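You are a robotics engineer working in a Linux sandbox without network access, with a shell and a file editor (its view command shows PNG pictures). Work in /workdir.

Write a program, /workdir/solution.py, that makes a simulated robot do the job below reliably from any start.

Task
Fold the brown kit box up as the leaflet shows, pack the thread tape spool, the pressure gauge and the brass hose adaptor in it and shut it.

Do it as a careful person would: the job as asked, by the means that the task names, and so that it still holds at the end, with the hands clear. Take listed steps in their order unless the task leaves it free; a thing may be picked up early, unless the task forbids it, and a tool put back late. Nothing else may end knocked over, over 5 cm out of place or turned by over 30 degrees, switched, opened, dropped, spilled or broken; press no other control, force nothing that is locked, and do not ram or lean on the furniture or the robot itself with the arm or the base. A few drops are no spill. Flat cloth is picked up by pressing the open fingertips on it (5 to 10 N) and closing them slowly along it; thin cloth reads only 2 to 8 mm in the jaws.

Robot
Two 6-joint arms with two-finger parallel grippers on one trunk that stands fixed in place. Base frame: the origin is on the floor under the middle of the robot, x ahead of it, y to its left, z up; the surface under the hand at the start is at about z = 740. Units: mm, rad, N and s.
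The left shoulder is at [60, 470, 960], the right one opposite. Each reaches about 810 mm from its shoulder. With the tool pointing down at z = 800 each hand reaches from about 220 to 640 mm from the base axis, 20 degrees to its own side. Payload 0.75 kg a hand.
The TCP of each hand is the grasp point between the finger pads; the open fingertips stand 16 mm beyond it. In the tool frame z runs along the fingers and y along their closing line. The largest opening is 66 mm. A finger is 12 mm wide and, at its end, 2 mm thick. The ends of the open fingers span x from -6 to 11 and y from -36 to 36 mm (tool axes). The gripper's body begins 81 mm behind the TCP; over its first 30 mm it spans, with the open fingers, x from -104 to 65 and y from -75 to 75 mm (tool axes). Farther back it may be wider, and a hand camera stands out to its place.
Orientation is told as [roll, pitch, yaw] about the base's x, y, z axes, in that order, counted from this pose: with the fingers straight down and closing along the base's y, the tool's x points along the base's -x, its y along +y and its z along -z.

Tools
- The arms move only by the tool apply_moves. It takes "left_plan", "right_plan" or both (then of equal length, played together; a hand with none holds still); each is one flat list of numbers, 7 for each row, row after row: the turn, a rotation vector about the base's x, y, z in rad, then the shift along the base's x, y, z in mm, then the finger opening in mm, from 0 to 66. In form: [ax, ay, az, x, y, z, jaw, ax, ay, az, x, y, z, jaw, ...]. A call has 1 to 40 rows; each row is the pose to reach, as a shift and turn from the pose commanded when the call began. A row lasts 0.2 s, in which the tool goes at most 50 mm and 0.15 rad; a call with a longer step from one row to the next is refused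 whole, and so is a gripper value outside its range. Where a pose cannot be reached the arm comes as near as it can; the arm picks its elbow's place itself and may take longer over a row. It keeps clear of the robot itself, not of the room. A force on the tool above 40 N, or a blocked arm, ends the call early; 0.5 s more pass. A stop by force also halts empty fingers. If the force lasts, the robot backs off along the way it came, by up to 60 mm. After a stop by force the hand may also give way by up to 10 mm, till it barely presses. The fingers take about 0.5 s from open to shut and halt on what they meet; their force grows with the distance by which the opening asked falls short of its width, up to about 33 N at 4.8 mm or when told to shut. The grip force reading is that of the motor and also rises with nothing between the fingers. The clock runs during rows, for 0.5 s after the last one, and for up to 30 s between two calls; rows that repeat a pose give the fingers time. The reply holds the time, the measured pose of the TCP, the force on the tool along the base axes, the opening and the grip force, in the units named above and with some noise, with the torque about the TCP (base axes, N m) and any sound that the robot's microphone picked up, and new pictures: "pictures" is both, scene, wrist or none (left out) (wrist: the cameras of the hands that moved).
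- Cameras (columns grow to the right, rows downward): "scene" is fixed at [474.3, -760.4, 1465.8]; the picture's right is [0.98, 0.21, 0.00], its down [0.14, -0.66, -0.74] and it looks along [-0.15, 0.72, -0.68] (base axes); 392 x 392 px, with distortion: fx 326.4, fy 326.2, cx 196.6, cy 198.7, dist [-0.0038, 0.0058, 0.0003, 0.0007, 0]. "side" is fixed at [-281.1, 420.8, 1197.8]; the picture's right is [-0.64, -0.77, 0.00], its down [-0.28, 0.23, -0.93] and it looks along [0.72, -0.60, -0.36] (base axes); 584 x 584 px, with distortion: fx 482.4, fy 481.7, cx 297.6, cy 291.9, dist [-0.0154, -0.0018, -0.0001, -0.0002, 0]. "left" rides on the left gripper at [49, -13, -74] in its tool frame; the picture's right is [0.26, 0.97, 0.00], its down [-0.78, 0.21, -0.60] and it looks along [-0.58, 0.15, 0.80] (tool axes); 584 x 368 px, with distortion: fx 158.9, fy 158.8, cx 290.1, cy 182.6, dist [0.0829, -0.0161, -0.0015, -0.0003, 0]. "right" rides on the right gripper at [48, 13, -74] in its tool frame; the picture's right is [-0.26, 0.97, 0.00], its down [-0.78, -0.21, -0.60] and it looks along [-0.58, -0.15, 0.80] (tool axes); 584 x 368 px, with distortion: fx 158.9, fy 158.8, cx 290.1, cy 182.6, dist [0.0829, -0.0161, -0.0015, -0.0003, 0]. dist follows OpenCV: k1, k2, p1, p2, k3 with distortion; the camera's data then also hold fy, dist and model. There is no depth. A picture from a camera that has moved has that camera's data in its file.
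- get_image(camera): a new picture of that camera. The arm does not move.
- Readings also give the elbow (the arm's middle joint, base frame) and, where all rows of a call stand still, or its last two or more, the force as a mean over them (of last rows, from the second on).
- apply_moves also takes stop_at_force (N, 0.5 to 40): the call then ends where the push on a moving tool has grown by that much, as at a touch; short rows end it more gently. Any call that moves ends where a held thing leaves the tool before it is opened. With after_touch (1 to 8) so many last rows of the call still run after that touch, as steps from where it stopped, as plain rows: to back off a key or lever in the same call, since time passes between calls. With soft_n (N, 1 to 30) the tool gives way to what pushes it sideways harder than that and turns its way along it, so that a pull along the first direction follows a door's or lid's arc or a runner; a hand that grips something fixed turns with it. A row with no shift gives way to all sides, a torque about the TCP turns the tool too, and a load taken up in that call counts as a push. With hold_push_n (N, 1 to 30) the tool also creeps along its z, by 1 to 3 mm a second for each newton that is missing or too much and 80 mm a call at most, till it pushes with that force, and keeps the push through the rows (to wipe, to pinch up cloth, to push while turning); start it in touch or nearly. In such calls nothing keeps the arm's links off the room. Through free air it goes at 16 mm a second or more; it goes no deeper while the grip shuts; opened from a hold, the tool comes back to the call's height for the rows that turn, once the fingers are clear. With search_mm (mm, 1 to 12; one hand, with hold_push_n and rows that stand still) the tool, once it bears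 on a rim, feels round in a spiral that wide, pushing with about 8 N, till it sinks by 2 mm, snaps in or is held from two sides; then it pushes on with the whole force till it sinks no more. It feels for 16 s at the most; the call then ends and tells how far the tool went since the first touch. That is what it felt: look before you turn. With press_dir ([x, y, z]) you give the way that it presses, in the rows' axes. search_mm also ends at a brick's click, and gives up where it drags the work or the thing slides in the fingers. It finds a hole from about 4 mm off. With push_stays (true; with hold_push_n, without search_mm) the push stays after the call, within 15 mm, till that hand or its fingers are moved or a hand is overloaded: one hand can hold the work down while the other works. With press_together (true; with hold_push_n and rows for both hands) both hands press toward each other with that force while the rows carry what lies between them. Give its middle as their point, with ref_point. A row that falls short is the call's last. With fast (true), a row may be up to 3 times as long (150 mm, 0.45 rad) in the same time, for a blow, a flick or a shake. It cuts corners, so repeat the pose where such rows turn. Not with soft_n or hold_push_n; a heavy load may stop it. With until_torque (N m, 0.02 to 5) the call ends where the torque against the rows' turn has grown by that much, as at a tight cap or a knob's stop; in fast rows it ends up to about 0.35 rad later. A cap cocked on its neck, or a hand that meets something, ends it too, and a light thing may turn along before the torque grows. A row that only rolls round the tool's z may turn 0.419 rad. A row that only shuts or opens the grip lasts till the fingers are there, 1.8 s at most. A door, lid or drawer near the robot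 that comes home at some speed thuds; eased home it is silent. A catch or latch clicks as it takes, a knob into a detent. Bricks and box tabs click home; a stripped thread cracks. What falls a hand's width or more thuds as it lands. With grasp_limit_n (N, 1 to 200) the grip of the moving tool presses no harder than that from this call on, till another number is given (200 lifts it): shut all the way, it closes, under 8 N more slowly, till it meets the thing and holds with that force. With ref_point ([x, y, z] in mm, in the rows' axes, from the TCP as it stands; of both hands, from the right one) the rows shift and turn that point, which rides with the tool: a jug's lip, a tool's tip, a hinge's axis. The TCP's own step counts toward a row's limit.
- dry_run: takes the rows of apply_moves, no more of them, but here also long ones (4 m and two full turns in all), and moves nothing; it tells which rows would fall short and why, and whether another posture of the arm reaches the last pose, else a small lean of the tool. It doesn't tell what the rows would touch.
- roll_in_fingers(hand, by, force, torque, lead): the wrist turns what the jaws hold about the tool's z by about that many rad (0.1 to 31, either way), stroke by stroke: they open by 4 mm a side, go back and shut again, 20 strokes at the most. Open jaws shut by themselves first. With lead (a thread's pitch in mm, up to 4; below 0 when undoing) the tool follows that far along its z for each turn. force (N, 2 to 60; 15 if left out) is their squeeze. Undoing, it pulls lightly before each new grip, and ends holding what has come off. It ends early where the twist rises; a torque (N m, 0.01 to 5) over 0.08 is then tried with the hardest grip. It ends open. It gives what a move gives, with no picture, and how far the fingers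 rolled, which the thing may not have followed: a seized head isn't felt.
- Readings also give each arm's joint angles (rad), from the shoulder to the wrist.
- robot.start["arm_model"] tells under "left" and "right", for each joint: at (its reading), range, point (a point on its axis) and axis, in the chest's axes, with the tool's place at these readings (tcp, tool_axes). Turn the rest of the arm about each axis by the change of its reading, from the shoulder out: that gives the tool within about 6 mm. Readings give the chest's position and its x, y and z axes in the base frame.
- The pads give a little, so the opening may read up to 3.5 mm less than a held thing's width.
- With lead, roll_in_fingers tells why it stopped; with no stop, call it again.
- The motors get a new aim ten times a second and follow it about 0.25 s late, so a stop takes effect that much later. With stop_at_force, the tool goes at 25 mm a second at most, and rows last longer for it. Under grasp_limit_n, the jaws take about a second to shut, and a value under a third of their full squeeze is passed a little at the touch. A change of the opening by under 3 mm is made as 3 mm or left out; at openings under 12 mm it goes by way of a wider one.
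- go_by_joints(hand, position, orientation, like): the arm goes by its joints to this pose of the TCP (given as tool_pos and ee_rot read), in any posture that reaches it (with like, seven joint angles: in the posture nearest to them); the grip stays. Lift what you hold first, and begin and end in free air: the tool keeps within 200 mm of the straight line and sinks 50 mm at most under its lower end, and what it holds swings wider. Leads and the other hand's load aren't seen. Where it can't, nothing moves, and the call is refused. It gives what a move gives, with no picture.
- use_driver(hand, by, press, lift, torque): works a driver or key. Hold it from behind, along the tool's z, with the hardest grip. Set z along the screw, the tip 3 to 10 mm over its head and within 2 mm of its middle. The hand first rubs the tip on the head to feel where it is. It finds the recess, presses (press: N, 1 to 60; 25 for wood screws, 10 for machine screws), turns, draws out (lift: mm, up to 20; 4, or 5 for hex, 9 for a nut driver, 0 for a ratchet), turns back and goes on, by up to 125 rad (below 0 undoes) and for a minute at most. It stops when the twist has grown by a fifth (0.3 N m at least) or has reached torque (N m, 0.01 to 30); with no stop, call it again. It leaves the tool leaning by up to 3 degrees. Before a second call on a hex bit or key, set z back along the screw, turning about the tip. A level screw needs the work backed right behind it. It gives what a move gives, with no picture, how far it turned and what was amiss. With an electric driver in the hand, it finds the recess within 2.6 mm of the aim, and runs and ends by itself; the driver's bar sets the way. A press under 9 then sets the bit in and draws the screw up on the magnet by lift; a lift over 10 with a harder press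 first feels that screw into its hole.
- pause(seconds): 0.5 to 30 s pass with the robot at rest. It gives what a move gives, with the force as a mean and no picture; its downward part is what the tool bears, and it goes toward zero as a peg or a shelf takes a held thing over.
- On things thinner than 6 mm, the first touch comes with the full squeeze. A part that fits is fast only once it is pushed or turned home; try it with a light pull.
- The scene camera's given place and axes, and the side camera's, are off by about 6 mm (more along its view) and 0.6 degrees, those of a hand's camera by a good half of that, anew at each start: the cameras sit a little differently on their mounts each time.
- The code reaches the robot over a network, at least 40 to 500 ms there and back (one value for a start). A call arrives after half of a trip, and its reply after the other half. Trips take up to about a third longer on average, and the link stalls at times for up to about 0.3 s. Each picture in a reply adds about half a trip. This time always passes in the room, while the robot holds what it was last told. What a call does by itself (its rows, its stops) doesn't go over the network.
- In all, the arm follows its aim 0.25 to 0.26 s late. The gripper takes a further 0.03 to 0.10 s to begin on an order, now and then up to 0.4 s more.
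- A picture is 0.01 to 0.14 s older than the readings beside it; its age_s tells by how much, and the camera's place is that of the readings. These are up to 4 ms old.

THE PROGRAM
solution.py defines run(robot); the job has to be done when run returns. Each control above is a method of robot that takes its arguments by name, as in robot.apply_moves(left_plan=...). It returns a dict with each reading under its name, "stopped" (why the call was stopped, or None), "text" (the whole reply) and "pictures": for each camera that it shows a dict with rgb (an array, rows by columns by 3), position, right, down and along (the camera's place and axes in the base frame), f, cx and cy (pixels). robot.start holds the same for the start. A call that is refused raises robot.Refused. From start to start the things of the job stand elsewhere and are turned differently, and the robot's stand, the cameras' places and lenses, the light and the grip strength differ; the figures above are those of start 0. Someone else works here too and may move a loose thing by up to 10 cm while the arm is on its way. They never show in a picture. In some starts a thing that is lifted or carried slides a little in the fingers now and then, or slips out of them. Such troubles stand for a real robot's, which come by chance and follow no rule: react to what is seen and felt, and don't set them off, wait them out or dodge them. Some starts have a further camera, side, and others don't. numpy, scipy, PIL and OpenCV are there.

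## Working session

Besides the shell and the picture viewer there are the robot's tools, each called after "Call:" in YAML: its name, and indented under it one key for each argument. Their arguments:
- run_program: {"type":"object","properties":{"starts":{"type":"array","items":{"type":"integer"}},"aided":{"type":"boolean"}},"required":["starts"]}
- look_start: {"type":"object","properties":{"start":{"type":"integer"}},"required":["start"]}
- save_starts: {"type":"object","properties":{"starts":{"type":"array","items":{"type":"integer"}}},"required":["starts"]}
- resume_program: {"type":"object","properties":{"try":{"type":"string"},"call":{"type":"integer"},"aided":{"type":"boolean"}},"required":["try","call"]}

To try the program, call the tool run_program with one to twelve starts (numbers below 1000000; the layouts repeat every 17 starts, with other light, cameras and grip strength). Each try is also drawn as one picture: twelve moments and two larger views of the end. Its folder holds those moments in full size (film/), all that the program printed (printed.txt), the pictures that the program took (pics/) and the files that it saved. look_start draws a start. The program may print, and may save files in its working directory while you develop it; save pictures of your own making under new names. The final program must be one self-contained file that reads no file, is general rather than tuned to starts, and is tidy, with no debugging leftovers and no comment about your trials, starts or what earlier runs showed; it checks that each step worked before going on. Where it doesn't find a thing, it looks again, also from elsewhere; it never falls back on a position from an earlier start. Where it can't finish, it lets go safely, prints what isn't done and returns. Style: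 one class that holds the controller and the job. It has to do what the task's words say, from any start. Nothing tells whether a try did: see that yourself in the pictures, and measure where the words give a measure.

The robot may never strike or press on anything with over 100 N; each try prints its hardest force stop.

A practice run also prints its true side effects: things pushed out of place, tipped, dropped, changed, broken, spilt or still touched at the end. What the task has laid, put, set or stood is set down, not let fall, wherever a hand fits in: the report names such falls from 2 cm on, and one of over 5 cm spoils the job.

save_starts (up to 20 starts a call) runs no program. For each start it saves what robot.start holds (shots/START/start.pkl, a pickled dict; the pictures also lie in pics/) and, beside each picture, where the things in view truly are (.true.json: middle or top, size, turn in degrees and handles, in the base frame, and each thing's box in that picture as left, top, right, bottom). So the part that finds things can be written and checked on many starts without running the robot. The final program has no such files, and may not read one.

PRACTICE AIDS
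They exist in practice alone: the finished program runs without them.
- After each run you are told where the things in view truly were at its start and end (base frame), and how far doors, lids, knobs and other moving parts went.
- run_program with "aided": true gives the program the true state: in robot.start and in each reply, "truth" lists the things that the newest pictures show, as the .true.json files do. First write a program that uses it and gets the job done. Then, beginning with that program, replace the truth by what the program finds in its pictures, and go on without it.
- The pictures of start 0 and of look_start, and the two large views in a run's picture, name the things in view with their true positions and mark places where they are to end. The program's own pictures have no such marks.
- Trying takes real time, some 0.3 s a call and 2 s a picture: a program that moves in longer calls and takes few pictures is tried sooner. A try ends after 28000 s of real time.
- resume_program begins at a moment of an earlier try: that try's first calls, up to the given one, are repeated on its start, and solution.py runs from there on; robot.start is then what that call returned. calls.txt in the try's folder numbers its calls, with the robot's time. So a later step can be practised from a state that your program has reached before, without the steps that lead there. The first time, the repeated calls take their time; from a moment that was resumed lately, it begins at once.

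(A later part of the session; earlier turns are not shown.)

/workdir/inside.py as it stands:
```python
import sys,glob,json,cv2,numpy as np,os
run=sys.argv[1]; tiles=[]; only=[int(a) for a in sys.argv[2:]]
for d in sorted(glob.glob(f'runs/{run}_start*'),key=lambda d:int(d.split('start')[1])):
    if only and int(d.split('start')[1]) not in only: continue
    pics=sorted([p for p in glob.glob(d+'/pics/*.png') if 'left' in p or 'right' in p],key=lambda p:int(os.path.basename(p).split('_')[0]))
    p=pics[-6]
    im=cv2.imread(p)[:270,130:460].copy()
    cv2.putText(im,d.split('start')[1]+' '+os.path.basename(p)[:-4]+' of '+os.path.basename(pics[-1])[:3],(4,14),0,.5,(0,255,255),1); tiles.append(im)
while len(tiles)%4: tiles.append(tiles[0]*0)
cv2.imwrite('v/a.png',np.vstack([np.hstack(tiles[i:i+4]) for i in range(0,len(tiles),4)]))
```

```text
truly, parts that move: brown kit box left back ear turns from 90 (shut) to 0 (open) degrees: 0 at the start, -70.9 to 149.3 on the way, 89.5 at the end; brown kit box left lid wing turns from 90 (shut) to 0 (open) degrees: 0 at the start, 0 to 158.6 on the way, 94 at the end; brown kit box left side turns from 90 (shut) to 0 (open) degrees: -0 at the start, -0 to 158.5 on the way, 91.5 at the end; brown kit box back wall turns from 90 (shut) to 0 (open) degrees: -0 at the start, -3.4 to 90.5 on the way, 87.7 at the end; brown kit box lid turns from 90 (shut) to 0 (open) degrees: -0 at the start, -0.3 to 94.9 on the way, 94.9 at the end; brown kit box left front ear turns from 90 (shut) to 0 (open) degrees: -0 at the start, -70.9 to 148.4 on the way, 89.6 at the end; brown kit box lid flap turns from 90 (shut) to 0 (open) degrees: 0 at the start, 0 to 113.8 on the way, 84.9 at the end; brown kit box right back ear turns from 90 (shut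) to 0 (open) degrees: 0 at the start, -72.7 to 147.7 on the way, 89.5 at the end
While trying to lock the front wall: a move ended early (stopped in row 3 (right hand): the force on the tool passed its limit at 40 N (the readings are from after the stop); the commanded pose is now the measured one).
The box is folded, packed and shut.

start 70: the program ran to its end; ended at 1045 s after 312 calls; force stops 0; side effects: none; picture: runs/075_start70/film.png
truly, at the start (base frame, mm): brown kit box middle [425.0, 62.0, 741.0], turned 22.0 degrees; thread tape spool middle [266.0, -309.0, 749.0], turned 54.0 degrees; brown kit box inside top [425.0, 64.0, 743.0], turned 22.0 degrees; pressure gauge middle [513.0, -219.0, 750.0], turned -68.0 degrees; brass hose adaptor middle [422.0, -228.0, 751.0], turned -55.0 degrees; brown kit box left side middle [326.0, 21.0, 741.0], turned to -0.0 degrees (shut 90.0, open 0.0); brown kit box left front ear middle [362.0, -64.0, 741.0], turned to -0.0 degrees (shut 90.0, open 0.0); brown kit box left back ear middle [291.0, 106.0, 741.0], turned to 0.0 degrees (shut 90.0, open 0.0); brown kit box front wall middle [460.0, -23.0, 741.0], turned to -0.0 degrees (shut 90.0, open 0.0); brown kit box back wall middle [390.0, 148.0, 741.0], turned to -0.0 degrees (shut 90.0, open 0.0); brown kit box wall top middle [471.0, -50.0, 741.0], turned to -0.0 degrees (shut 90.0, open 0.0); brown kit box inner wall middle [482.0, -76.0, 741.0], turned to -0.0 degrees (shut 90.0, open 0.0); brown kit box left lid wing middle [267.0, 194.0, 741.0], turned to 0.0 degrees (shut 90.0, open 0.0); brown kit box right side middle [524.0, 103.0, 741.0], turned to -0.0 degrees (shut 90.0, open 0.0); brown kit box lid middle [357.0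, 228.0, 741.0], turned to -0.0 degrees (shut 90.0, open 0.0); brown kit box right front ear middle [559.0, 18.0, 741.0], turned to -0.0 degrees (shut 90.0, open 0.0)
truly, at the end (base frame, mm): brown kit box middle [394.0, -64.0, 741.0], turned -6.0 degrees; thread tape spool middle [351.0, -65.0, 752.0], turned -176.0 degrees; brown kit box inside top [394.0, -63.0, 743.0], turned -6.0 degrees; pressure gauge middle [429.0, -80.0, 753.0], turned -100.0 degrees; brass hose adaptor middle [407.0, -32.0, 754.0], turned -5.0 degrees; brown kit box wall top middle [387.0, -128.0, 793.0], turned to 82.3 degrees (shut 90.0, open 0.0); brown kit box front wall middle [386.0, -131.0, 767.0], turned to 89.5 degrees (shut 90.0, open 0.0); brown kit box inner wall middle [387.0, -124.0, 768.0], turned to 96.9 degrees (shut 90.0, open 0.0); brown kit box lid flap middle [388.0, -119.0, 766.0], turned to 85.0 degrees (shut 90.0, open 0.0); brown kit box lid middle [395.0, -58.0, 790.0], turned to 94.7 degrees (shut 90.0, open 0.0); brown kit box left side middle [313.0, -55.0, 767.0], turned to 89.8 degrees (shut 90.0, open 0.0); brown kit box left lid wing middle [320.0, -51.0, 771.0], turned to 96.7 degrees (shut 90.0, open 0.0); brown kit box right side middle [475.0, -74.0, 767.0], turned to 90.4 degrees (shut 90.0, open 0.0); brown kit box right lid wing middle [469.0, -68.0, 771.0], turned to 95.1 degrees (shut 90.0, open 0.0); brown kit box left back ear middle [348.0, 5.0, 767.0], turned to 89.5 degrees (shut 90.0, open 0.0); brown kit box back wall middle [402.0, 3.0, 767.0], turned to 87.7 degrees (shut 90.0, open 0.0)
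truly, parts that move: brown kit box left side turns from 90 (shut) to 0 (open) degrees: -0 at the start, -0 to 154.4 on the way, 89.8 at the end; brown kit box left front ear turns from 90 (shut) to 0 (open) degrees: -0 at the start, -57.5 to 147.9 on the way, 89.6 at the end; brown kit box left back ear turns from 90 (shut) to 0 (open) degrees: 0 at the start, -57.5 to 147 on the way, 89.5 at the end; brown kit box front wall turns from 90 (shut) to 0 (open) degrees: -0 at the start, -4 to 90.5 on the way, 89.5 at the end; brown kit box back wall turns from 90 (shut) to 0 (open) degrees: -0 at the start, -3.1 to 90.5 on the way, 87.7 at the end; brown kit box wall top turns from 90 (shut) to 0 (open) degrees: -0 at the start, -0.1 to 98.4 on the way, 82.3 at the end; brown kit box inner wall turns from 90 (shut) to 0 (open) degrees: -0 at the start, -0.4 to 107.7 on the way, 96.9 at the end; brown kit box left lid wing turns from 90 (shut) to 0 (open) degrees: 0 at the start, 0 to 164 on the way, 96.7 at the end
The box is folded, packed and shut.

start 71: the program ran to its end; ended at 1239 s after 409 calls; force stops 0; side effects: none; picture: runs/075_start71/film.png
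truly, at the start (base frame, mm): brown kit box middle [322.0, 303.0, 741.0], turned 63.0 degrees; thread tape spool middle [540.0, 185.0, 749.0], turned -106.0 degrees; brown kit box inside top [320.0, 304.0, 743.0], turned 63.0 degrees; pressure gauge middle [512.0, -57.0, 750.0], turned 97.0 degrees; brass hose adaptor middle [324.0, -6.0, 751.0], turned -124.0 degrees; brown kit box left front ear middle [356.0, 166.0, 741.0], turned to -0.0 degrees (shut 90.0, open 0.0); brown kit box right side middle [370.0, 398.0, 741.0], turned to -0.0 degrees (shut 90.0, open 0.0); brown kit box back wall middle [239.0, 344.0, 741.0], turned to -0.0 degrees (shut 90.0, open 0.0); brown kit box right back ear middle [288.0, 440.0, 741.0], turned to 0.0 degrees (shut 90.0, open 0.0); brown kit box left side middle [273.0, 207.0, 741.0], turned to -0.0 degrees (shut 90.0, open 0.0); brown kit box front wall middle [404.0, 261.0, 741.0], turned to -0.0 degrees (shut 90.0, open 0.0); brown kit box right front ear middle [452.0, 357.0, 741.0], turned to -0.0 degrees (shut 90.0, open 0.0); brown kit box lid middle [161.0, 383.0, 741.0], turned to -0.0 degrees (shut 90.0, open 0.0); brown kit box right lid wing middle [202.0, 470.0, 741.0], turned to 0.0 degrees (shut 90.0, open 0.0); brown kit box wall top middle [430.0, 248.0, 741.0], turned to -0.0 degrees (shut 90.0, open 0.0); brown kit box left back ear middle [191.0, 248.0, 741.0], turned to 0.0 degrees (shut 90.0, open 0.0)
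truly, at the end (base frame, mm): brown kit box middle [445.0, -34.0, 741.0], turned -8.0 degrees; thread tape spool middle [410.0, -33.0, 752.0], turned -82.0 degrees; brown kit box inside top [445.0, -32.0, 743.0], turned -8.0 degrees; pressure gauge middle [479.0, -51.0, 753.0], turned -97.0 degrees; brass hose adaptor middle [457.0, 3.0, 754.0], turned -120.0 degrees; leaflet middle [557.0, 517.0, 873.0], turned -39.0 degrees; brown kit box wall top middle [436.0, -97.0, 793.0], turned to 81.1 degrees (shut 90.0, open 0.0); brown kit box front wall middle [436.0, -100.0, 767.0], turned to 89.5 degrees (shut 90.0, open 0.0); brown kit box inner wall middle [437.0, -93.0, 768.0], turned to 98.0 degrees (shut 90.0, open 0.0); brown kit box lid flap middle [437.0, -89.0, 766.0], turned to 85.1 degrees (shut 90.0, open 0.0); brown kit box left side middle [364.0, -23.0, 767.0], turned to 89.7 degrees (shut 90.0, open 0.0); brown kit box left back ear middle [401.0, 36.0, 767.0], turned to 89.5 degrees (shut 90.0, open 0.0); brown kit box left lid wing middle [371.0, -19.0, 771.0], turned to 95.7 degrees (shut 90.0, open 0.0); brown kit box lid middle [446.0, -27.0, 790.0], turned to 94.6 degrees (shut 90.0, open 0.0); brown kit box back wall middle [454.0, 33.0, 767.0], turned to 87.7 degrees (shut 90.0, open 0.0); brown kit box right lid wing middle [519.0, -39.0, 771.0], turned to 98.9 degrees (shut 90.0, open 0.0)
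truly, parts that move: brown kit box left front ear turns from 90 (shut) to 0 (open) degrees: -0 at the start, -59.8 to 150.2 on the way, 89.8 at the end; brown kit box right side turns from 90 (shut) to 0 (open) degrees: -0 at the start, -0 to 159.3 on the way, 90.5 at the end; brown kit box back wall turns from 90 (shut) to 0 (open) degrees: -0 at the start, -4.4 to 90.5 on the way, 87.7 at the end; brown kit box right back ear turns from 90 (shut) to 0 (open) degrees: 0 at the start, -73.2 to 146.9 on the way, 89.5 at the end; brown kit box left side turns from 90 (shut) to 0 (open) degrees: -0 at the start, -0 to 155.1 on the way, 89.7 at the end; brown kit box front wall turns from 90 (shut) to 0 (open) degrees: -0 at the start, -4.6 to 90.2 on the way, 89.5 at the end; brown kit box right front ear turns from 90 (shut) to 0 (open) degrees: -0 at the start, -73.3 to 148.9 on the way, 89.6 at the end; brown kit box lid turns from 90 (shut) to 0 (open) degrees: -0 at the start, -0.6 to 94.6 on the way, 94.6 at the end
The box is folded, packed and shut.

start 72: the program ran to its end; ended at 1315 s after 466 calls; force stops 0; side effects: none; picture: runs/075_start72/film.png
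truly, at the start (base frame, mm): brown kit box middle [445.0, 195.0, 741.0], turned 25.0 degrees; thread tape spool middle [495.0, -53.0, 749.0], turned -102.0 degrees; brown kit box inside top [444.0, 196.0, 743.0], turned 25.0 degrees; pressure gauge middle [605.0, -101.0, 750.0], turned 75.0 degrees; brass hose adaptor middle [407.0, -2.0, 751.0], turned -58.0 degrees; brown kit box left front ear middle [387.0, 66.0, 741.0], turned to -0.0 degrees (shut 90.0, open 0.0); brown kit box back wall middle [406.0, 278.0, 741.0], turned to -0.0 degrees (shut 90.0, open 0.0); brown kit box left back ear middle [309.0, 233.0, 741.0], turned to 0.0 degrees (shut 90.0, open 0.0); brown kit box lid middle [369.0, 357.0, 741.0], turned to -0.0 degrees (shut 90.0, open 0.0); brown kit box right back ear middle [503.0, 323.0, 741.0], turned to 0.0 degrees (shut 90.0, open 0.0); brown kit box left side middle [348.0, 150.0, 741.0], turned to -0.0 degrees (shut 90.0, open 0.0); brown kit box right side middle [542.0, 240.0, 741.0], turned to -0.0 degrees (shut 90.0, open 0.0); brown kit box left lid wing middle [281.0, 319.0, 741.0], turned to 0.0 degrees (shut 90.0, open 0.0); brown kit box inner wall middle [508.0, 59.0, 741.0], turned to -0.0 degrees (shut 90.0, open 0.0); brown kit box right lid wing middle [455.0, 400.0, 741.0], turned to 0.0 degrees (shut 90.0, open 0.0); brown kit box front wall middle [484.0, 111.0, 741.0], turned to -0.0 degrees (shut 90.0, open 0.0)
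truly, at the end (base frame, mm): brown kit box middle [454.0, 33.0, 741.0], turned 5.0 degrees; leaflet middle [611.0, 444.0, 873.0], turned -46.0 degrees; brown kit box back wall middle [447.0, 100.0, 767.0], turned to 87.7 degrees (shut 90.0, open 0.0); brown kit box lid middle [453.0, 40.0, 790.0], turned to 95.0 degrees (shut 90.0, open 0.0); brown kit box wall top middle [460.0, -31.0, 793.0], turned to 81.4 degrees (shut 90.0, open 0.0); brown kit box left side middle [373.0, 25.0, 767.0], turned to 90.8 degrees (shut 90.0, open 0.0); brown kit box front wall middle [460.0, -34.0, 767.0], turned to 89.5 degrees (shut 90.0, open 0.0); brown kit box inner wall middle [459.0, -27.0, 768.0], turned to 97.7 degrees (shut 90.0, open 0.0); brown kit box right lid wing middle [528.0, 45.0, 771.0], turned to 96.2 degrees (shut 90.0, open 0.0); brown kit box right side middle [534.0, 40.0, 767.0], turned to 90.6 degrees (shut 90.0, open 0.0)
truly, parts that move: brown kit box left front ear turns from 90 (shut) to 0 (open) degrees: -0 at the start, -70.8 to 150.5 on the way, 89.6 at the end; brown kit box back wall turns from 90 (shut) to 0 (open) degrees: -0 at the start, -6.8 to 90.5 on the way, 87.7 at the end; brown kit box left back ear turns from 90 (shut) to 0 (open) degrees: 0 at the start, -70.7 to 146.5 on the way, 89.5 at the end; brown kit box lid turns from 90 (shut) to 0 (open) degrees: -0 at the start, -0.4 to 95.3 on the way, 95 at the end; brown kit box right back ear turns from 90 (shut) to 0 (open) degrees: 0 at the start, -72.6 to 147.7 on the way, 89.5 at the end; brown kit box left side turns from 90 (shut) to 0 (open) degrees: -0 at the start, -0 to 158.5 on the way, 90.8 at the end; brown kit box right side turns from 90 (shut) to 0 (open) degrees: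 -0 at the start, -0 to 160.8 on the way, 90.6 at the end; brown kit box left lid wing turns from 90 (shut) to 0 (open) degrees: 0 at the start, 0 to 166.2 on the way, 98.3 at the end
The box is folded, packed and shut.

start 74: the program ran to its end; ended at 1478 s after 467 calls; force stops 0; side effects: none; picture: runs/075_start74/film.png
truly, at the start (base frame, mm): brown kit box middle [317.0, 131.0, 741.0], turned 38.0 degrees; thread tape spool middle [591.0, -179.0, 749.0], turned -64.0 degrees; brown kit box inside top [316.0, 132.0, 743.0], turned 38.0 degrees; pressure gauge middle [616.0, 59.0, 750.0], turned -53.0 degrees; brass hose adaptor middle [503.0, -48.0, 751.0], turned -75.0 degrees; brown kit box back wall middle [261.0, 204.0, 741.0], turned to -0.0 degrees (shut 90.0, open 0.0); brown kit box right side middle [402.0, 196.0, 741.0], turned to -0.0 degrees (shut 90.0, open 0.0); brown kit box right back ear middle [346.0, 269.0, 741.0], turned to 0.0 degrees (shut 90.0, open 0.0); brown kit box front wall middle [373.0, 58.0, 741.0], turned to -0.0 degrees (shut 90.0, open 0.0); brown kit box left side middle [232.0, 65.0, 741.0], turned to -0.0 degrees (shut 90.0, open 0.0); brown kit box left back ear middle [176.0, 138.0, 741.0], turned to 0.0 degrees (shut 90.0, open 0.0); brown kit box wall top middle [391.0, 35.0, 741.0], turned to -0.0 degrees (shut 90.0, open 0.0); brown kit box right front ear middle [458.0, 123.0, 741.0], turned to -0.0 degrees (shut 90.0, open 0.0); brown kit box lid middle [208.0, 273.0, 741.0], turned to -0.0 degrees (shut 90.0, open 0.0); brown kit box left front ear middle [289.0, -8.0, 741.0], turned to -0.0 degrees (shut 90.0, open 0.0); brown kit box inner wall middle [408.0, 12.0, 741.0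], turned to -0.0 degrees (shut 90.0, open 0.0)
truly, at the end (base frame, mm): brown kit box middle [420.0, -38.0, 741.0], turned -22.0 degrees; thread tape spool middle [383.0, -28.0, 752.0], turned 168.0 degrees; brass hose adaptor middle [441.0, -10.0, 754.0], turned 72.0 degrees; leaflet middle [551.0, 476.0, 873.0], turned -38.0 degrees; brown kit box wall top middle [397.0, -97.0, 793.0], turned to 82.2 degrees (shut 90.0, open 0.0); brown kit box front wall middle [396.0, -100.0, 767.0], turned to 89.5 degrees (shut 90.0, open 0.0); brown kit box inner wall middle [398.0, -93.0, 768.0], turned to 97.0 degrees (shut 90.0, open 0.0); brown kit box lid flap middle [400.0, -89.0, 765.0], turned to 84.3 degrees (shut 90.0, open 0.0); brown kit box left back ear middle [395.0, 41.0, 767.0], turned to 89.5 degrees (shut 90.0, open 0.0); brown kit box lid middle [423.0, -31.0, 789.0], turned to 95.2 degrees (shut 90.0, open 0.0); brown kit box right side middle [496.0, -68.0, 767.0], turned to 90.1 degrees (shut 90.0, open 0.0); brown kit box right lid wing middle [492.0, -61.0, 770.0], turned to 94.7 degrees (shut 90.0, open 0.0); brown kit box left side middle [345.0, -8.0, 767.0], turned to 89.8 degrees (shut 90.0, open 0.0); brown kit box left lid wing middle [352.0, -5.0, 770.0], turned to 95.8 degrees (shut 90.0, open 0.0); brown kit box back wall middle [445.0, 25.0, 767.0], turned to 87.7 degrees (shut 90.0, open 0.0); brown kit box right back ear middle [493.0, 1.0, 767.0], turned to 89.5 degrees (shut 90.0, open 0.0)
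truly, parts that move: brown kit box back wall turns from 90 (shut) to 0 (open) degrees: -0 at the start, -4.3 to 90.5 on the way, 87.7 at the end; brown kit box right side turns from 90 (shut) to 0 (open) degrees: -0 at the start, -0 to 158.6 on the way, 90.1 at the end; brown kit box right back ear turns from 90 (shut) to 0 (open) degrees: 0 at the start, -71.2 to 146.8 on the way, 89.5 at the end; brown kit box front wall turns from 90 (shut) to 0 (open) degrees: -0 at the start, -4.6 to 90.5 on the way, 89.5 at the end; brown kit box left side turns from 90 (shut) to 0 (open) degrees: -0 at the start, -0 to 153.4 on the way, 89.8 at the end; brown kit box left back ear turns from 90 (shut) to 0 (open) degrees: 0 at the start, -53.9 to 147.2 on the way, 89.5 at the end; brown kit box wall top turns from 90 (shut) to 0 (open) degrees: -0 at the start, -0.2 to 97.8 on the way, 82.2 at the end; brown kit box right front ear turns from 90 (shut) to 0 (open) degrees: -0 at the start, -71.3 to 148.1 on the way, 89.6 at the end
While trying to pack the gauge: the gauge is out of reach.
The box is folded, packed and shut.

start 78: the program ran to its end; ended at 1430 s after 459 calls; force stops 0; side effects: none; picture: runs/075_start78/film.png
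truly, at the start (base frame, mm): brown kit box middle [372.0, 196.0, 741.0], turned 26.0 degrees; thread tape spool middle [608.0, 70.0, 749.0], turned 41.0 degrees; brown kit box inside top [371.0, 198.0, 743.0], turned 26.0 degrees; pressure gauge middle [392.0, -10.0, 750.0], turned 151.0 degrees; brass hose adaptor middle [536.0, -27.0, 751.0], turned -169.0 degrees; brown kit box back wall middle [332.0, 279.0, 741.0], turned to -0.0 degrees (shut 90.0, open 0.0); brown kit box right back ear middle [429.0, 325.0, 741.0], turned to 0.0 degrees (shut 90.0, open 0.0); brown kit box right side middle [468.0, 243.0, 741.0], turned to -0.0 degrees (shut 90.0, open 0.0); brown kit box left front ear middle [315.0, 67.0, 741.0], turned to -0.0 degrees (shut 90.0, open 0.0); brown kit box lid middle [294.0, 358.0, 741.0], turned to -0.0 degrees (shut 90.0, open 0.0); brown kit box right lid wing middle [379.0, 402.0, 741.0], turned to 0.0 degrees (shut 90.0, open 0.0); leaflet middle [598.0, 411.0, 873.0], turned -58.0 degrees; brown kit box left back ear middle [236.0, 233.0, 741.0], turned to 0.0 degrees (shut 90.0, open 0.0); brown kit box front wall middle [412.0, 113.0, 741.0], turned to -0.0 degrees (shut 90.0, open 0.0); brown kit box left side middle [275.0, 150.0, 741.0], turned to -0.0 degrees (shut 90.0, open 0.0); brown kit box right front ear middle [508.0, 159.0, 741.0], turned to -0.0 degrees (shut 90.0, open 0.0)
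truly, at the end (base frame, mm): brown kit box inside top [412.0, 167.0, 743.0], turned 177.0 degrees; brown kit box wall top middle [415.0, 232.0, 793.0], turned to 82.0 degrees (shut 90.0, open 0.0); brown kit box front wall middle [415.0, 235.0, 767.0], turned to 89.5 degrees (shut 90.0, open 0.0); brown kit box inner wall middle [414.0, 228.0, 768.0], turned to 97.1 degrees (shut 90.0, open 0.0); brown kit box lid flap middle [414.0, 223.0, 766.0], turned to 85.1 degrees (shut 90.0, open 0.0); brown kit box right side middle [330.0, 172.0, 767.0], turned to 90.0 degrees (shut 90.0, open 0.0); brown kit box right lid wing middle [336.0, 167.0, 771.0], turned to 94.4 degrees (shut 90.0, open 0.0); brown kit box lid middle [411.0, 161.0, 790.0], turned to 94.7 degrees (shut 90.0, open 0.0); leaflet middle [605.0, 418.0, 873.0], turned -60.0 degrees; brown kit box right back ear middle [356.0, 107.0, 767.0], turned to 89.5 degrees (shut 90.0, open 0.0); brown kit box left lid wing middle [486.0, 160.0, 771.0], turned to 97.0 degrees (shut 90.0, open 0.0); brown kit box left side middle [493.0, 165.0, 767.0], turned to 91.2 degrees (shut 90.0, open 0.0); brown kit box back wall middle [409.0, 101.0, 767.0], turned to 87.7 degrees (shut 90.0, open 0.0)
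truly, parts that move: brown kit box back wall turns from 90 (shut) to 0 (open) degrees: -0 at the start, -5.3 to 90.5 on the way, 87.7 at the end; brown kit box right back ear turns from 90 (shut) to 0 (open) degrees: 0 at the start, -71.7 to 147.8 on the way, 89.5 at the end; brown kit box right side turns from 90 (shut) to 0 (open) degrees: -0 at the start, -0 to 158.8 on the way, 90 at the end; brown kit box left front ear turns from 90 (shut) to 0 (open) degrees: -0 at the start, -71.6 to 150.7 on the way, 89.6 at the end; brown kit box lid turns from 90 (shut) to 0 (open) degrees: -0 at the start, -0.4 to 94.7 on the way, 94.7 at the end; brown kit box right lid wing turns from 90 (shut) to 0 (open) degrees: 0 at the start, 0 to 159.6 on the way, 94.4 at the end; brown kit box left back ear turns from 90 (shut) to 0 (open) degrees: 0 at the start, -71.6 to 147.5 on the way, 89.5 at the end; brown kit box front wall turns from 90 (shut) to 0 (open) degrees: -0 at the start, -4.8 to 90.5 on the way, 89.5 at the end
The box is folded, packed and shut.

start 79: the program ran to its end; ended at 1251 s after 453 calls; force stops 0; side effects: none; picture: runs/075_start79/film.png
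truly, at the start (base frame, mm): brown kit box middle [394.0, 116.0, 741.0], turned 95.0 degrees; thread tape spool middle [644.0, 130.0, 749.0], turned -143.0 degrees; brown kit box inside top [392.0, 115.0, 743.0], turned 95.0 degrees; pressure gauge middle [606.0, -85.0, 750.0], turned -92.0 degrees; brass hose adaptor middle [435.0, -68.0, 751.0], turned -165.0 degrees; brown kit box right side middle [385.0, 222.0, 741.0], turned to -0.0 degrees (shut 90.0, open 0.0); brown kit box right back ear middle [294.0, 215.0, 741.0], turned to 0.0 degrees (shut 90.0, open 0.0); brown kit box back wall middle [302.0, 108.0, 741.0], turned to -0.0 degrees (shut 90.0, open 0.0); brown kit box right front ear middle [477.0, 230.0, 741.0], turned to -0.0 degrees (shut 90.0, open 0.0); brown kit box right lid wing middle [204.0, 197.0, 741.0], turned to 0.0 degrees (shut 90.0, open 0.0); brown kit box front wall middle [486.0, 123.0, 741.0], turned to -0.0 degrees (shut 90.0, open 0.0); brown kit box lid middle [215.0, 101.0, 741.0], turned to -0.0 degrees (shut 90.0, open 0.0); brown kit box wall top middle [514.0, 125.0, 741.0], turned to -0.0 degrees (shut 90.0, open 0.0); brown kit box left back ear middle [311.0, 2.0, 741.0], turned to 0.0 degrees (shut 90.0, open 0.0); brown kit box left side middle [402.0, 9.0, 741.0], turned to -0.0 degrees (shut 90.0, open 0.0); brown kit box inner wall middle [543.0, 127.0, 741.0], turned to -0.0 degrees (shut 90.0, open 0.0)
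truly, at the end (base frame, mm): brown kit box middle [393.0, -44.0, 741.0], turned -10.0 degrees; leaflet middle [580.0, 425.0, 873.0], turned -46.0 degrees; brown kit box wall top middle [382.0, -107.0, 793.0], turned to 81.3 degrees (shut 90.0, open 0.0); brown kit box front wall middle [381.0, -110.0, 767.0], turned to 89.5 degrees (shut 90.0, open 0.0); brown kit box inner wall middle [383.0, -103.0, 768.0], turned to 97.8 degrees (shut 90.0, open 0.0); brown kit box lid flap middle [383.0, -99.0, 765.0], turned to 84.5 degrees (shut 90.0, open 0.0); brown kit box lid middle [394.0, -37.0, 789.0], turned to 95.2 degrees (shut 90.0, open 0.0); brown kit box left side middle [313.0, -30.0, 767.0], turned to 91.3 degrees (shut 90.0, open 0.0); brown kit box left lid wing middle [320.0, -26.0, 770.0], turned to 96.6 degrees (shut 90.0, open 0.0); brown kit box left back ear middle [352.0, 27.0, 766.0], turned to 89.5 degrees (shut 90.0, open 0.0); brown kit box right side middle [473.0, -58.0, 767.0], turned to 89.9 degrees (shut 90.0, open 0.0); brown kit box right lid wing middle [469.0, -52.0, 770.0], turned to 93.1 degrees (shut 90.0, open 0.0); brown kit box back wall middle [405.0, 22.0, 767.0], turned to 87.7 degrees (shut 90.0, open 0.0); brown kit box right back ear middle [456.0, 9.0, 767.0], turned to 89.5 degrees (shut 90.0, open 0.0)
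truly, parts that move: brown kit box right side turns from 90 (shut) to 0 (open) degrees: -0 at the start, -0 to 156.8 on the way, 89.9 at the end; brown kit box right back ear turns from 90 (shut) to 0 (open) degrees: 0 at the start, -65.4 to 147 on the way, 89.5 at the end; brown kit box back wall turns from 90 (shut) to 0 (open) degrees: -0 at the start, -2.8 to 90.5 on the way, 87.7 at the end; brown kit box right front ear turns from 90 (shut) to 0 (open) degrees: -0 at the start, -65.5 to 148.9 on the way, 89.6 at the end; brown kit box right lid wing turns from 90 (shut) to 0 (open) degrees: 0 at the start, 0 to 158.1 on the way, 93.1 at the end; brown kit box front wall turns from 90 (shut) to 0 (open) degrees: -0 at the start, -3.9 to 90.5 on the way, 89.5 at the end; brown kit box lid turns from 90 (shut) to 0 (open) degrees: -0 at the start, -0.3 to 95.3 on the way, 95.2 at the end; brown kit box wall top turns from 90 (shut) to 0 (open) degrees: -0 at the start, -0.2 to 97.2 on the way, 81.3 at the end
While trying to pack the adaptor: the adaptor is not in the jaws.
While trying to pack the gauge: a move ended early (stopped in row 3 (right hand): the held thing left the tool; the commanded pose is now the measured one).
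The box is folded, packed and shut.

start 81: the program ran to its end; ended at 1385 s after 417 calls; force stops 0; side effects: none; picture: runs/075_start81/film.png
truly, at the start (base frame, mm): brown kit box middle [392.0, 307.0, 741.0], turned 40.0 degrees; thread tape spool middle [576.0, -120.0, 749.0], turned 58.0 degrees; brown kit box inside top [391.0, 309.0, 743.0], turned 40.0 degrees; pressure gauge middle [588.0, 58.0, 750.0], turned -18.0 degrees; brass hose adaptor middle [287.0, -8.0, 751.0], turned -53.0 degrees; brown kit box back wall middle [333.0, 379.0, 741.0], turned to -0.0 degrees (shut 90.0, open 0.0); brown kit box left side middle [310.0, 239.0, 741.0], turned to -0.0 degrees (shut 90.0, open 0.0); brown kit box front wall middle [451.0, 236.0, 741.0], turned to -0.0 degrees (shut 90.0, open 0.0); brown kit box left back ear middle [251.0, 310.0, 741.0], turned to 0.0 degrees (shut 90.0, open 0.0); brown kit box right side middle [475.0, 376.0, 741.0], turned to -0.0 degrees (shut 90.0, open 0.0); brown kit box wall top middle [469.0, 214.0, 741.0], turned to -0.0 degrees (shut 90.0, open 0.0); brown kit box left front ear middle [369.0, 168.0, 741.0], turned to -0.0 degrees (shut 90.0, open 0.0); brown kit box right back ear middle [416.0, 446.0, 741.0], turned to 0.0 degrees (shut 90.0, open 0.0); brown kit box lid middle [278.0, 446.0, 741.0], turned to -0.0 degrees (shut 90.0, open 0.0); brown kit box right front ear middle [534.0, 304.0, 741.0], turned to -0.0 degrees (shut 90.0, open 0.0); brown kit box inner wall middle [487.0, 192.0, 741.0], turned to -0.0 degrees (shut 90.0, open 0.0)
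truly, at the end (base frame, mm): brown kit box middle [460.0, -67.0, 741.0], turned -9.0 degrees; pressure gauge middle [495.0, -84.0, 753.0], turned -101.0 degrees; brown kit box wall top middle [450.0, -129.0, 793.0], turned to 81.9 degrees (shut 90.0, open 0.0); brown kit box front wall middle [449.0, -132.0, 767.0], turned to 89.5 degrees (shut 90.0, open 0.0); brown kit box inner wall middle [451.0, -126.0, 768.0], turned to 97.3 degrees (shut 90.0, open 0.0); brown kit box lid flap middle [451.0, -121.0, 765.0], turned to 84.4 degrees (shut 90.0, open 0.0); leaflet middle [652.0, 449.0, 873.0], turned -47.0 degrees; brown kit box left side middle [381.0, -53.0, 767.0], turned to 91.3 degrees (shut 90.0, open 0.0); brown kit box left lid wing middle [387.0, -49.0, 770.0], turned to 96.4 degrees (shut 90.0, open 0.0); brown kit box lid middle [462.0, -60.0, 789.0], turned to 95.3 degrees (shut 90.0, open 0.0); brown kit box right lid wing middle [535.0, -74.0, 770.0], turned to 95.4 degrees (shut 90.0, open 0.0); brown kit box right side middle [541.0, -80.0, 767.0], turned to 89.8 degrees (shut 90.0, open 0.0); brown kit box back wall middle [471.0, 0.0, 767.0], turned to 87.7 degrees (shut 90.0, open 0.0); brown kit box right back ear middle [523.0, -13.0, 767.0], turned to 89.5 degrees (shut 90.0, open 0.0)
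truly, parts that move: brown kit box back wall turns from 90 (shut) to 0 (open) degrees: -0 at the start, -4.2 to 90.5 on the way, 87.7 at the end; brown kit box left side turns from 90 (shut) to 0 (open) degrees: -0 at the start, -0 to 156.6 on the way, 91.3 at the end; brown kit box front wall turns from 90 (shut) to 0 (open) degrees: -0 at the start, -2.4 to 90.5 on the way, 89.5 at the end; brown kit box left back ear turns from 90 (shut) to 0 (open) degrees: 0 at the start, -64.6 to 147.5 on the way, 89.5 at the end; brown kit box right side turns from 90 (shut) to 0 (open) degrees: -0 at the start, -0 to 156.7 on the way, 89.8 at the end; brown kit box wall top turns from 90 (shut) to 0 (open) degrees: -0 at the start, -0.3 to 98.6 on the way, 81.9 at the end; brown kit box left front ear turns from 90 (shut) to 0 (open) degrees: -0 at the start, -61.8 to 151.5 on the way, 89.6 at the end; brown kit box right back ear turns from 90 (shut) to 0 (open) degrees: 0 at the start, -64.9 to 147.5 on the way, 89.5 at the end
The box is folded, packed and shut.

start 82: the program ran to its end; ended at 1124 s after 367 calls; force stops 0; side effects: none; picture: runs/075_start82/film.png
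truly, at the start (base frame, mm): brown kit box middle [471.0, 42.0, 741.0], turned 23.0 degrees; thread tape spool middle [488.0, -285.0, 749.0], turned 95.0 degrees; brown kit box inside top [470.0, 43.0, 743.0], turned 23.0 degrees; pressure gauge middle [323.0, -227.0, 750.0], turned 61.0 degrees; brass hose adaptor middle [413.0, -236.0, 751.0], turned -122.0 degrees; brown kit box left side middle [372.0, -1.0, 741.0], turned to -0.0 degrees (shut 90.0, open 0.0); brown kit box left back ear middle [336.0, 83.0, 741.0], turned to 0.0 degrees (shut 90.0, open 0.0); brown kit box left front ear middle [409.0, -86.0, 741.0], turned to -0.0 degrees (shut 90.0, open 0.0); brown kit box left lid wing middle [310.0, 171.0, 741.0], turned to 0.0 degrees (shut 90.0, open 0.0); brown kit box back wall middle [434.0, 126.0, 741.0], turned to -0.0 degrees (shut 90.0, open 0.0); brown kit box inner wall middle [530.0, -95.0, 741.0], turned to -0.0 degrees (shut 90.0, open 0.0); brown kit box wall top middle [519.0, -69.0, 741.0], turned to -0.0 degrees (shut 90.0, open 0.0); brown kit box lid middle [399.0, 206.0, 741.0], turned to -0.0 degrees (shut 90.0, open 0.0); brown kit box front wall middle [507.0, -43.0, 741.0], turned to -0.0 degrees (shut 90.0, open 0.0); brown kit box lid flap middle [366.0, 282.0, 741.0], turned to 0.0 degrees (shut 90.0, open 0.0); brown kit box right side middle [569.0, 85.0, 741.0], turned to -0.0 degrees (shut 90.0, open 0.0)
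truly, at the end (base frame, mm): brown kit box middle [399.0, -61.0, 741.0], turned 4.0 degrees; thread tape spool middle [362.0, -68.0, 752.0], turned -144.0 degrees; brown kit box inside top [399.0, -59.0, 743.0], turned 4.0 degrees; pressure gauge middle [436.0, -72.0, 753.0], turned -84.0 degrees; brass hose adaptor middle [406.0, -28.0, 754.0], turned -60.0 degrees; brown kit box wall top middle [403.0, -124.0, 793.0], turned to 82.4 degrees (shut 90.0, open 0.0); brown kit box front wall middle [404.0, -127.0, 767.0], turned to 89.5 degrees (shut 90.0, open 0.0); brown kit box inner wall middle [403.0, -120.0, 768.0], turned to 96.7 degrees (shut 90.0, open 0.0); brown kit box lid flap middle [403.0, -116.0, 766.0], turned to 85.1 degrees (shut 90.0, open 0.0); brown kit box left side middle [318.0, -66.0, 767.0], turned to 89.8 degrees (shut 90.0, open 0.0); brown kit box left lid wing middle [324.0, -61.0, 771.0], turned to 94.3 degrees (shut 90.0, open 0.0); brown kit box lid middle [399.0, -54.0, 790.0], turned to 94.6 degrees (shut 90.0, open 0.0); brown kit box right lid wing middle [474.0, -51.0, 771.0], turned to 96.8 degrees (shut 90.0, open 0.0); brown kit box right side middle [480.0, -56.0, 767.0], turned to 90.5 degrees (shut 90.0, open 0.0); brown kit box left back ear middle [342.0, -1.0, 767.0], turned to 89.5 degrees (shut 90.0, open 0.0); brown kit box back wall middle [395.0, 7.0, 767.0], turned to 87.7 degrees (shut 90.0, open 0.0)
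truly, parts that move: brown kit box left side turns from 90 (shut) to 0 (open) degrees: -0 at the start, -0 to 152.9 on the way, 89.8 at the end; brown kit box left back ear turns from 90 (shut) to 0 (open) degrees: 0 at the start, -52.3 to 148.8 on the way, 89.5 at the end; brown kit box left front ear turns from 90 (shut) to 0 (open) degrees: -0 at the start, -52.4 to 147.4 on the way, 89.6 at the end; brown kit box left lid wing turns from 90 (shut) to 0 (open) degrees: 0 at the start, 0 to 159.3 on the way, 94.3 at the end; brown kit box back wall turns from 90 (shut) to 0 (open) degrees: -0 at the start, -2.7 to 90.5 on the way, 87.7 at the end; brown kit box inner wall turns from 90 (shut) to 0 (open) degrees: -0 at the start, -1.5 to 109.2 on the way, 96.7 at the end; brown kit box wall top turns from 90 (shut) to 0 (open) degrees: -0 at the start, -0.7 to 98.5 on the way, 82.4 at the end; brown kit box lid turns from 90 (shut) to 0 (open) degrees: -0 at the start, -0.4 to 94.8 on the way, 94.6 at the end
The box is folded, packed and shut.

start 83: the program ran to its end; ended at 1278 s after 384 calls; force stops 0; side effects: none; picture: runs/075_start83/film.png
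truly, at the start (base frame, mm): brown kit box middle [427.0, -18.0, 741.0], turned 40.0 degrees; thread tape spool middle [587.0, -231.0, 749.0], turned -88.0 degrees; brown kit box inside top [426.0, -16.0, 743.0], turned 40.0 degrees; pressure gauge middle [256.0, -244.0, 750.0], turned 160.0 degrees; brass hose adaptor middle [465.0, -306.0, 751.0], turned 10.0 degrees; brown kit box back wall middle [368.0, 53.0, 741.0], turned to -0.0 degrees (shut 90.0, open 0.0); brown kit box lid middle [313.0, 120.0, 741.0], turned to -0.0 degrees (shut 90.0, open 0.0); brown kit box left back ear middle [286.0, -16.0, 741.0], turned to 0.0 degrees (shut 90.0, open 0.0); brown kit box left lid wing middle [237.0, 61.0, 741.0], turned to 0.0 degrees (shut 90.0, open 0.0); brown kit box right back ear middle [451.0, 121.0, 741.0], turned to 0.0 degrees (shut 90.0, open 0.0); brown kit box right lid wing middle [385.0, 184.0, 741.0], turned to 0.0 degrees (shut 90.0, open 0.0); brown kit box lid flap middle [260.0, 184.0, 741.0], turned to 0.0 degrees (shut 90.0, open 0.0); brown kit box left side middle [345.0, -86.0, 741.0], turned to -0.0 degrees (shut 90.0, open 0.0); brown kit box right side middle [510.0, 51.0, 741.0], turned to -0.0 degrees (shut 90.0, open 0.0); brown kit box front wall middle [486.0, -89.0, 741.0], turned to -0.0 degrees (shut 90.0, open 0.0); brown kit box left front ear middle [404.0, -157.0, 741.0], turned to -0.0 degrees (shut 90.0, open 0.0)
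truly, at the end (base frame, mm): brown kit box middle [405.0, -47.0, 741.0], turned 10.0 degrees; thread tape spool middle [367.0, -58.0, 752.0], turned -155.0 degrees; brown kit box inside top [405.0, -45.0, 743.0], turned 10.0 degrees; pressure gauge middle [434.0, -54.0, 753.0], turned -80.0 degrees; brass hose adaptor middle [401.0, -7.0, 754.0], turned 72.0 degrees; brown kit box left front ear middle [365.0, -118.0, 767.0], turned to 89.6 degrees (shut 90.0, open 0.0); brown kit box wall top middle [416.0, -109.0, 793.0], turned to 82.7 degrees (shut 90.0, open 0.0); brown kit box front wall middle [416.0, -113.0, 767.0], turned to 89.5 degrees (shut 90.0, open 0.0); brown kit box inner wall middle [415.0, -106.0, 768.0], turned to 96.4 degrees (shut 90.0, open 0.0); brown kit box lid flap middle [414.0, -101.0, 766.0], turned to 85.0 degrees (shut 90.0, open 0.0); brown kit box left side middle [325.0, -61.0, 767.0], turned to 90.8 degrees (shut 90.0, open 0.0); brown kit box left lid wing middle [329.0, -55.0, 771.0], turned to 93.2 degrees (shut 90.0, open 0.0); brown kit box lid middle [404.0, -40.0, 790.0], turned to 94.7 degrees (shut 90.0, open 0.0); brown kit box back wall middle [393.0, 20.0, 767.0], turned to 87.7 degrees (shut 90.0, open 0.0); brown kit box left back ear middle [342.0, 7.0, 767.0], turned to 89.5 degrees (shut 90.0, open 0.0); brown kit box right lid wing middle [479.0, -29.0, 771.0], turned to 93.1 degrees (shut 90.0, open 0.0)
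truly, parts that move: brown kit box back wall turns from 90 (shut) to 0 (open) degrees: -0 at the start, -3.8 to 90.5 on the way, 87.7 at the end; brown kit box lid turns from 90 (shut) to 0 (open) degrees: -0 at the start, -0.3 to 94.7 on the way, 94.7 at the end; brown kit box left back ear turns from 90 (shut) to 0 (open) degrees: 0 at the start, -63.4 to 147.3 on the way, 89.5 at the end; brown kit box left lid wing turns from 90 (shut) to 0 (open) degrees: 0 at the start, 0 to 157.2 on the way, 93.2 at the end; brown kit box right back ear turns from 90 (shut) to 0 (open) degrees: 0 at the start, -62.3 to 147.1 on the way, 89.5 at the end; brown kit box right lid wing turns from 90 (shut) to 0 (open) degrees: 0 at the start, 0 to 157.4 on the way, 93.1 at the end; brown kit box lid flap turns from 90 (shut) to 0 (open) degrees: 0 at the start, 0 to 131.8 on the way, 85 at the end; brown kit box left side turns from 90 (shut) to 0 (open) degrees: -0 at the start, -0 to 156.2 on the way, 90.8 at the end
The box is folded, packed and shut.
```

```bash
cd /workdir && python3 inside.py 075 && cp v/a.png v/inside.png
```

```text
(no output)
```

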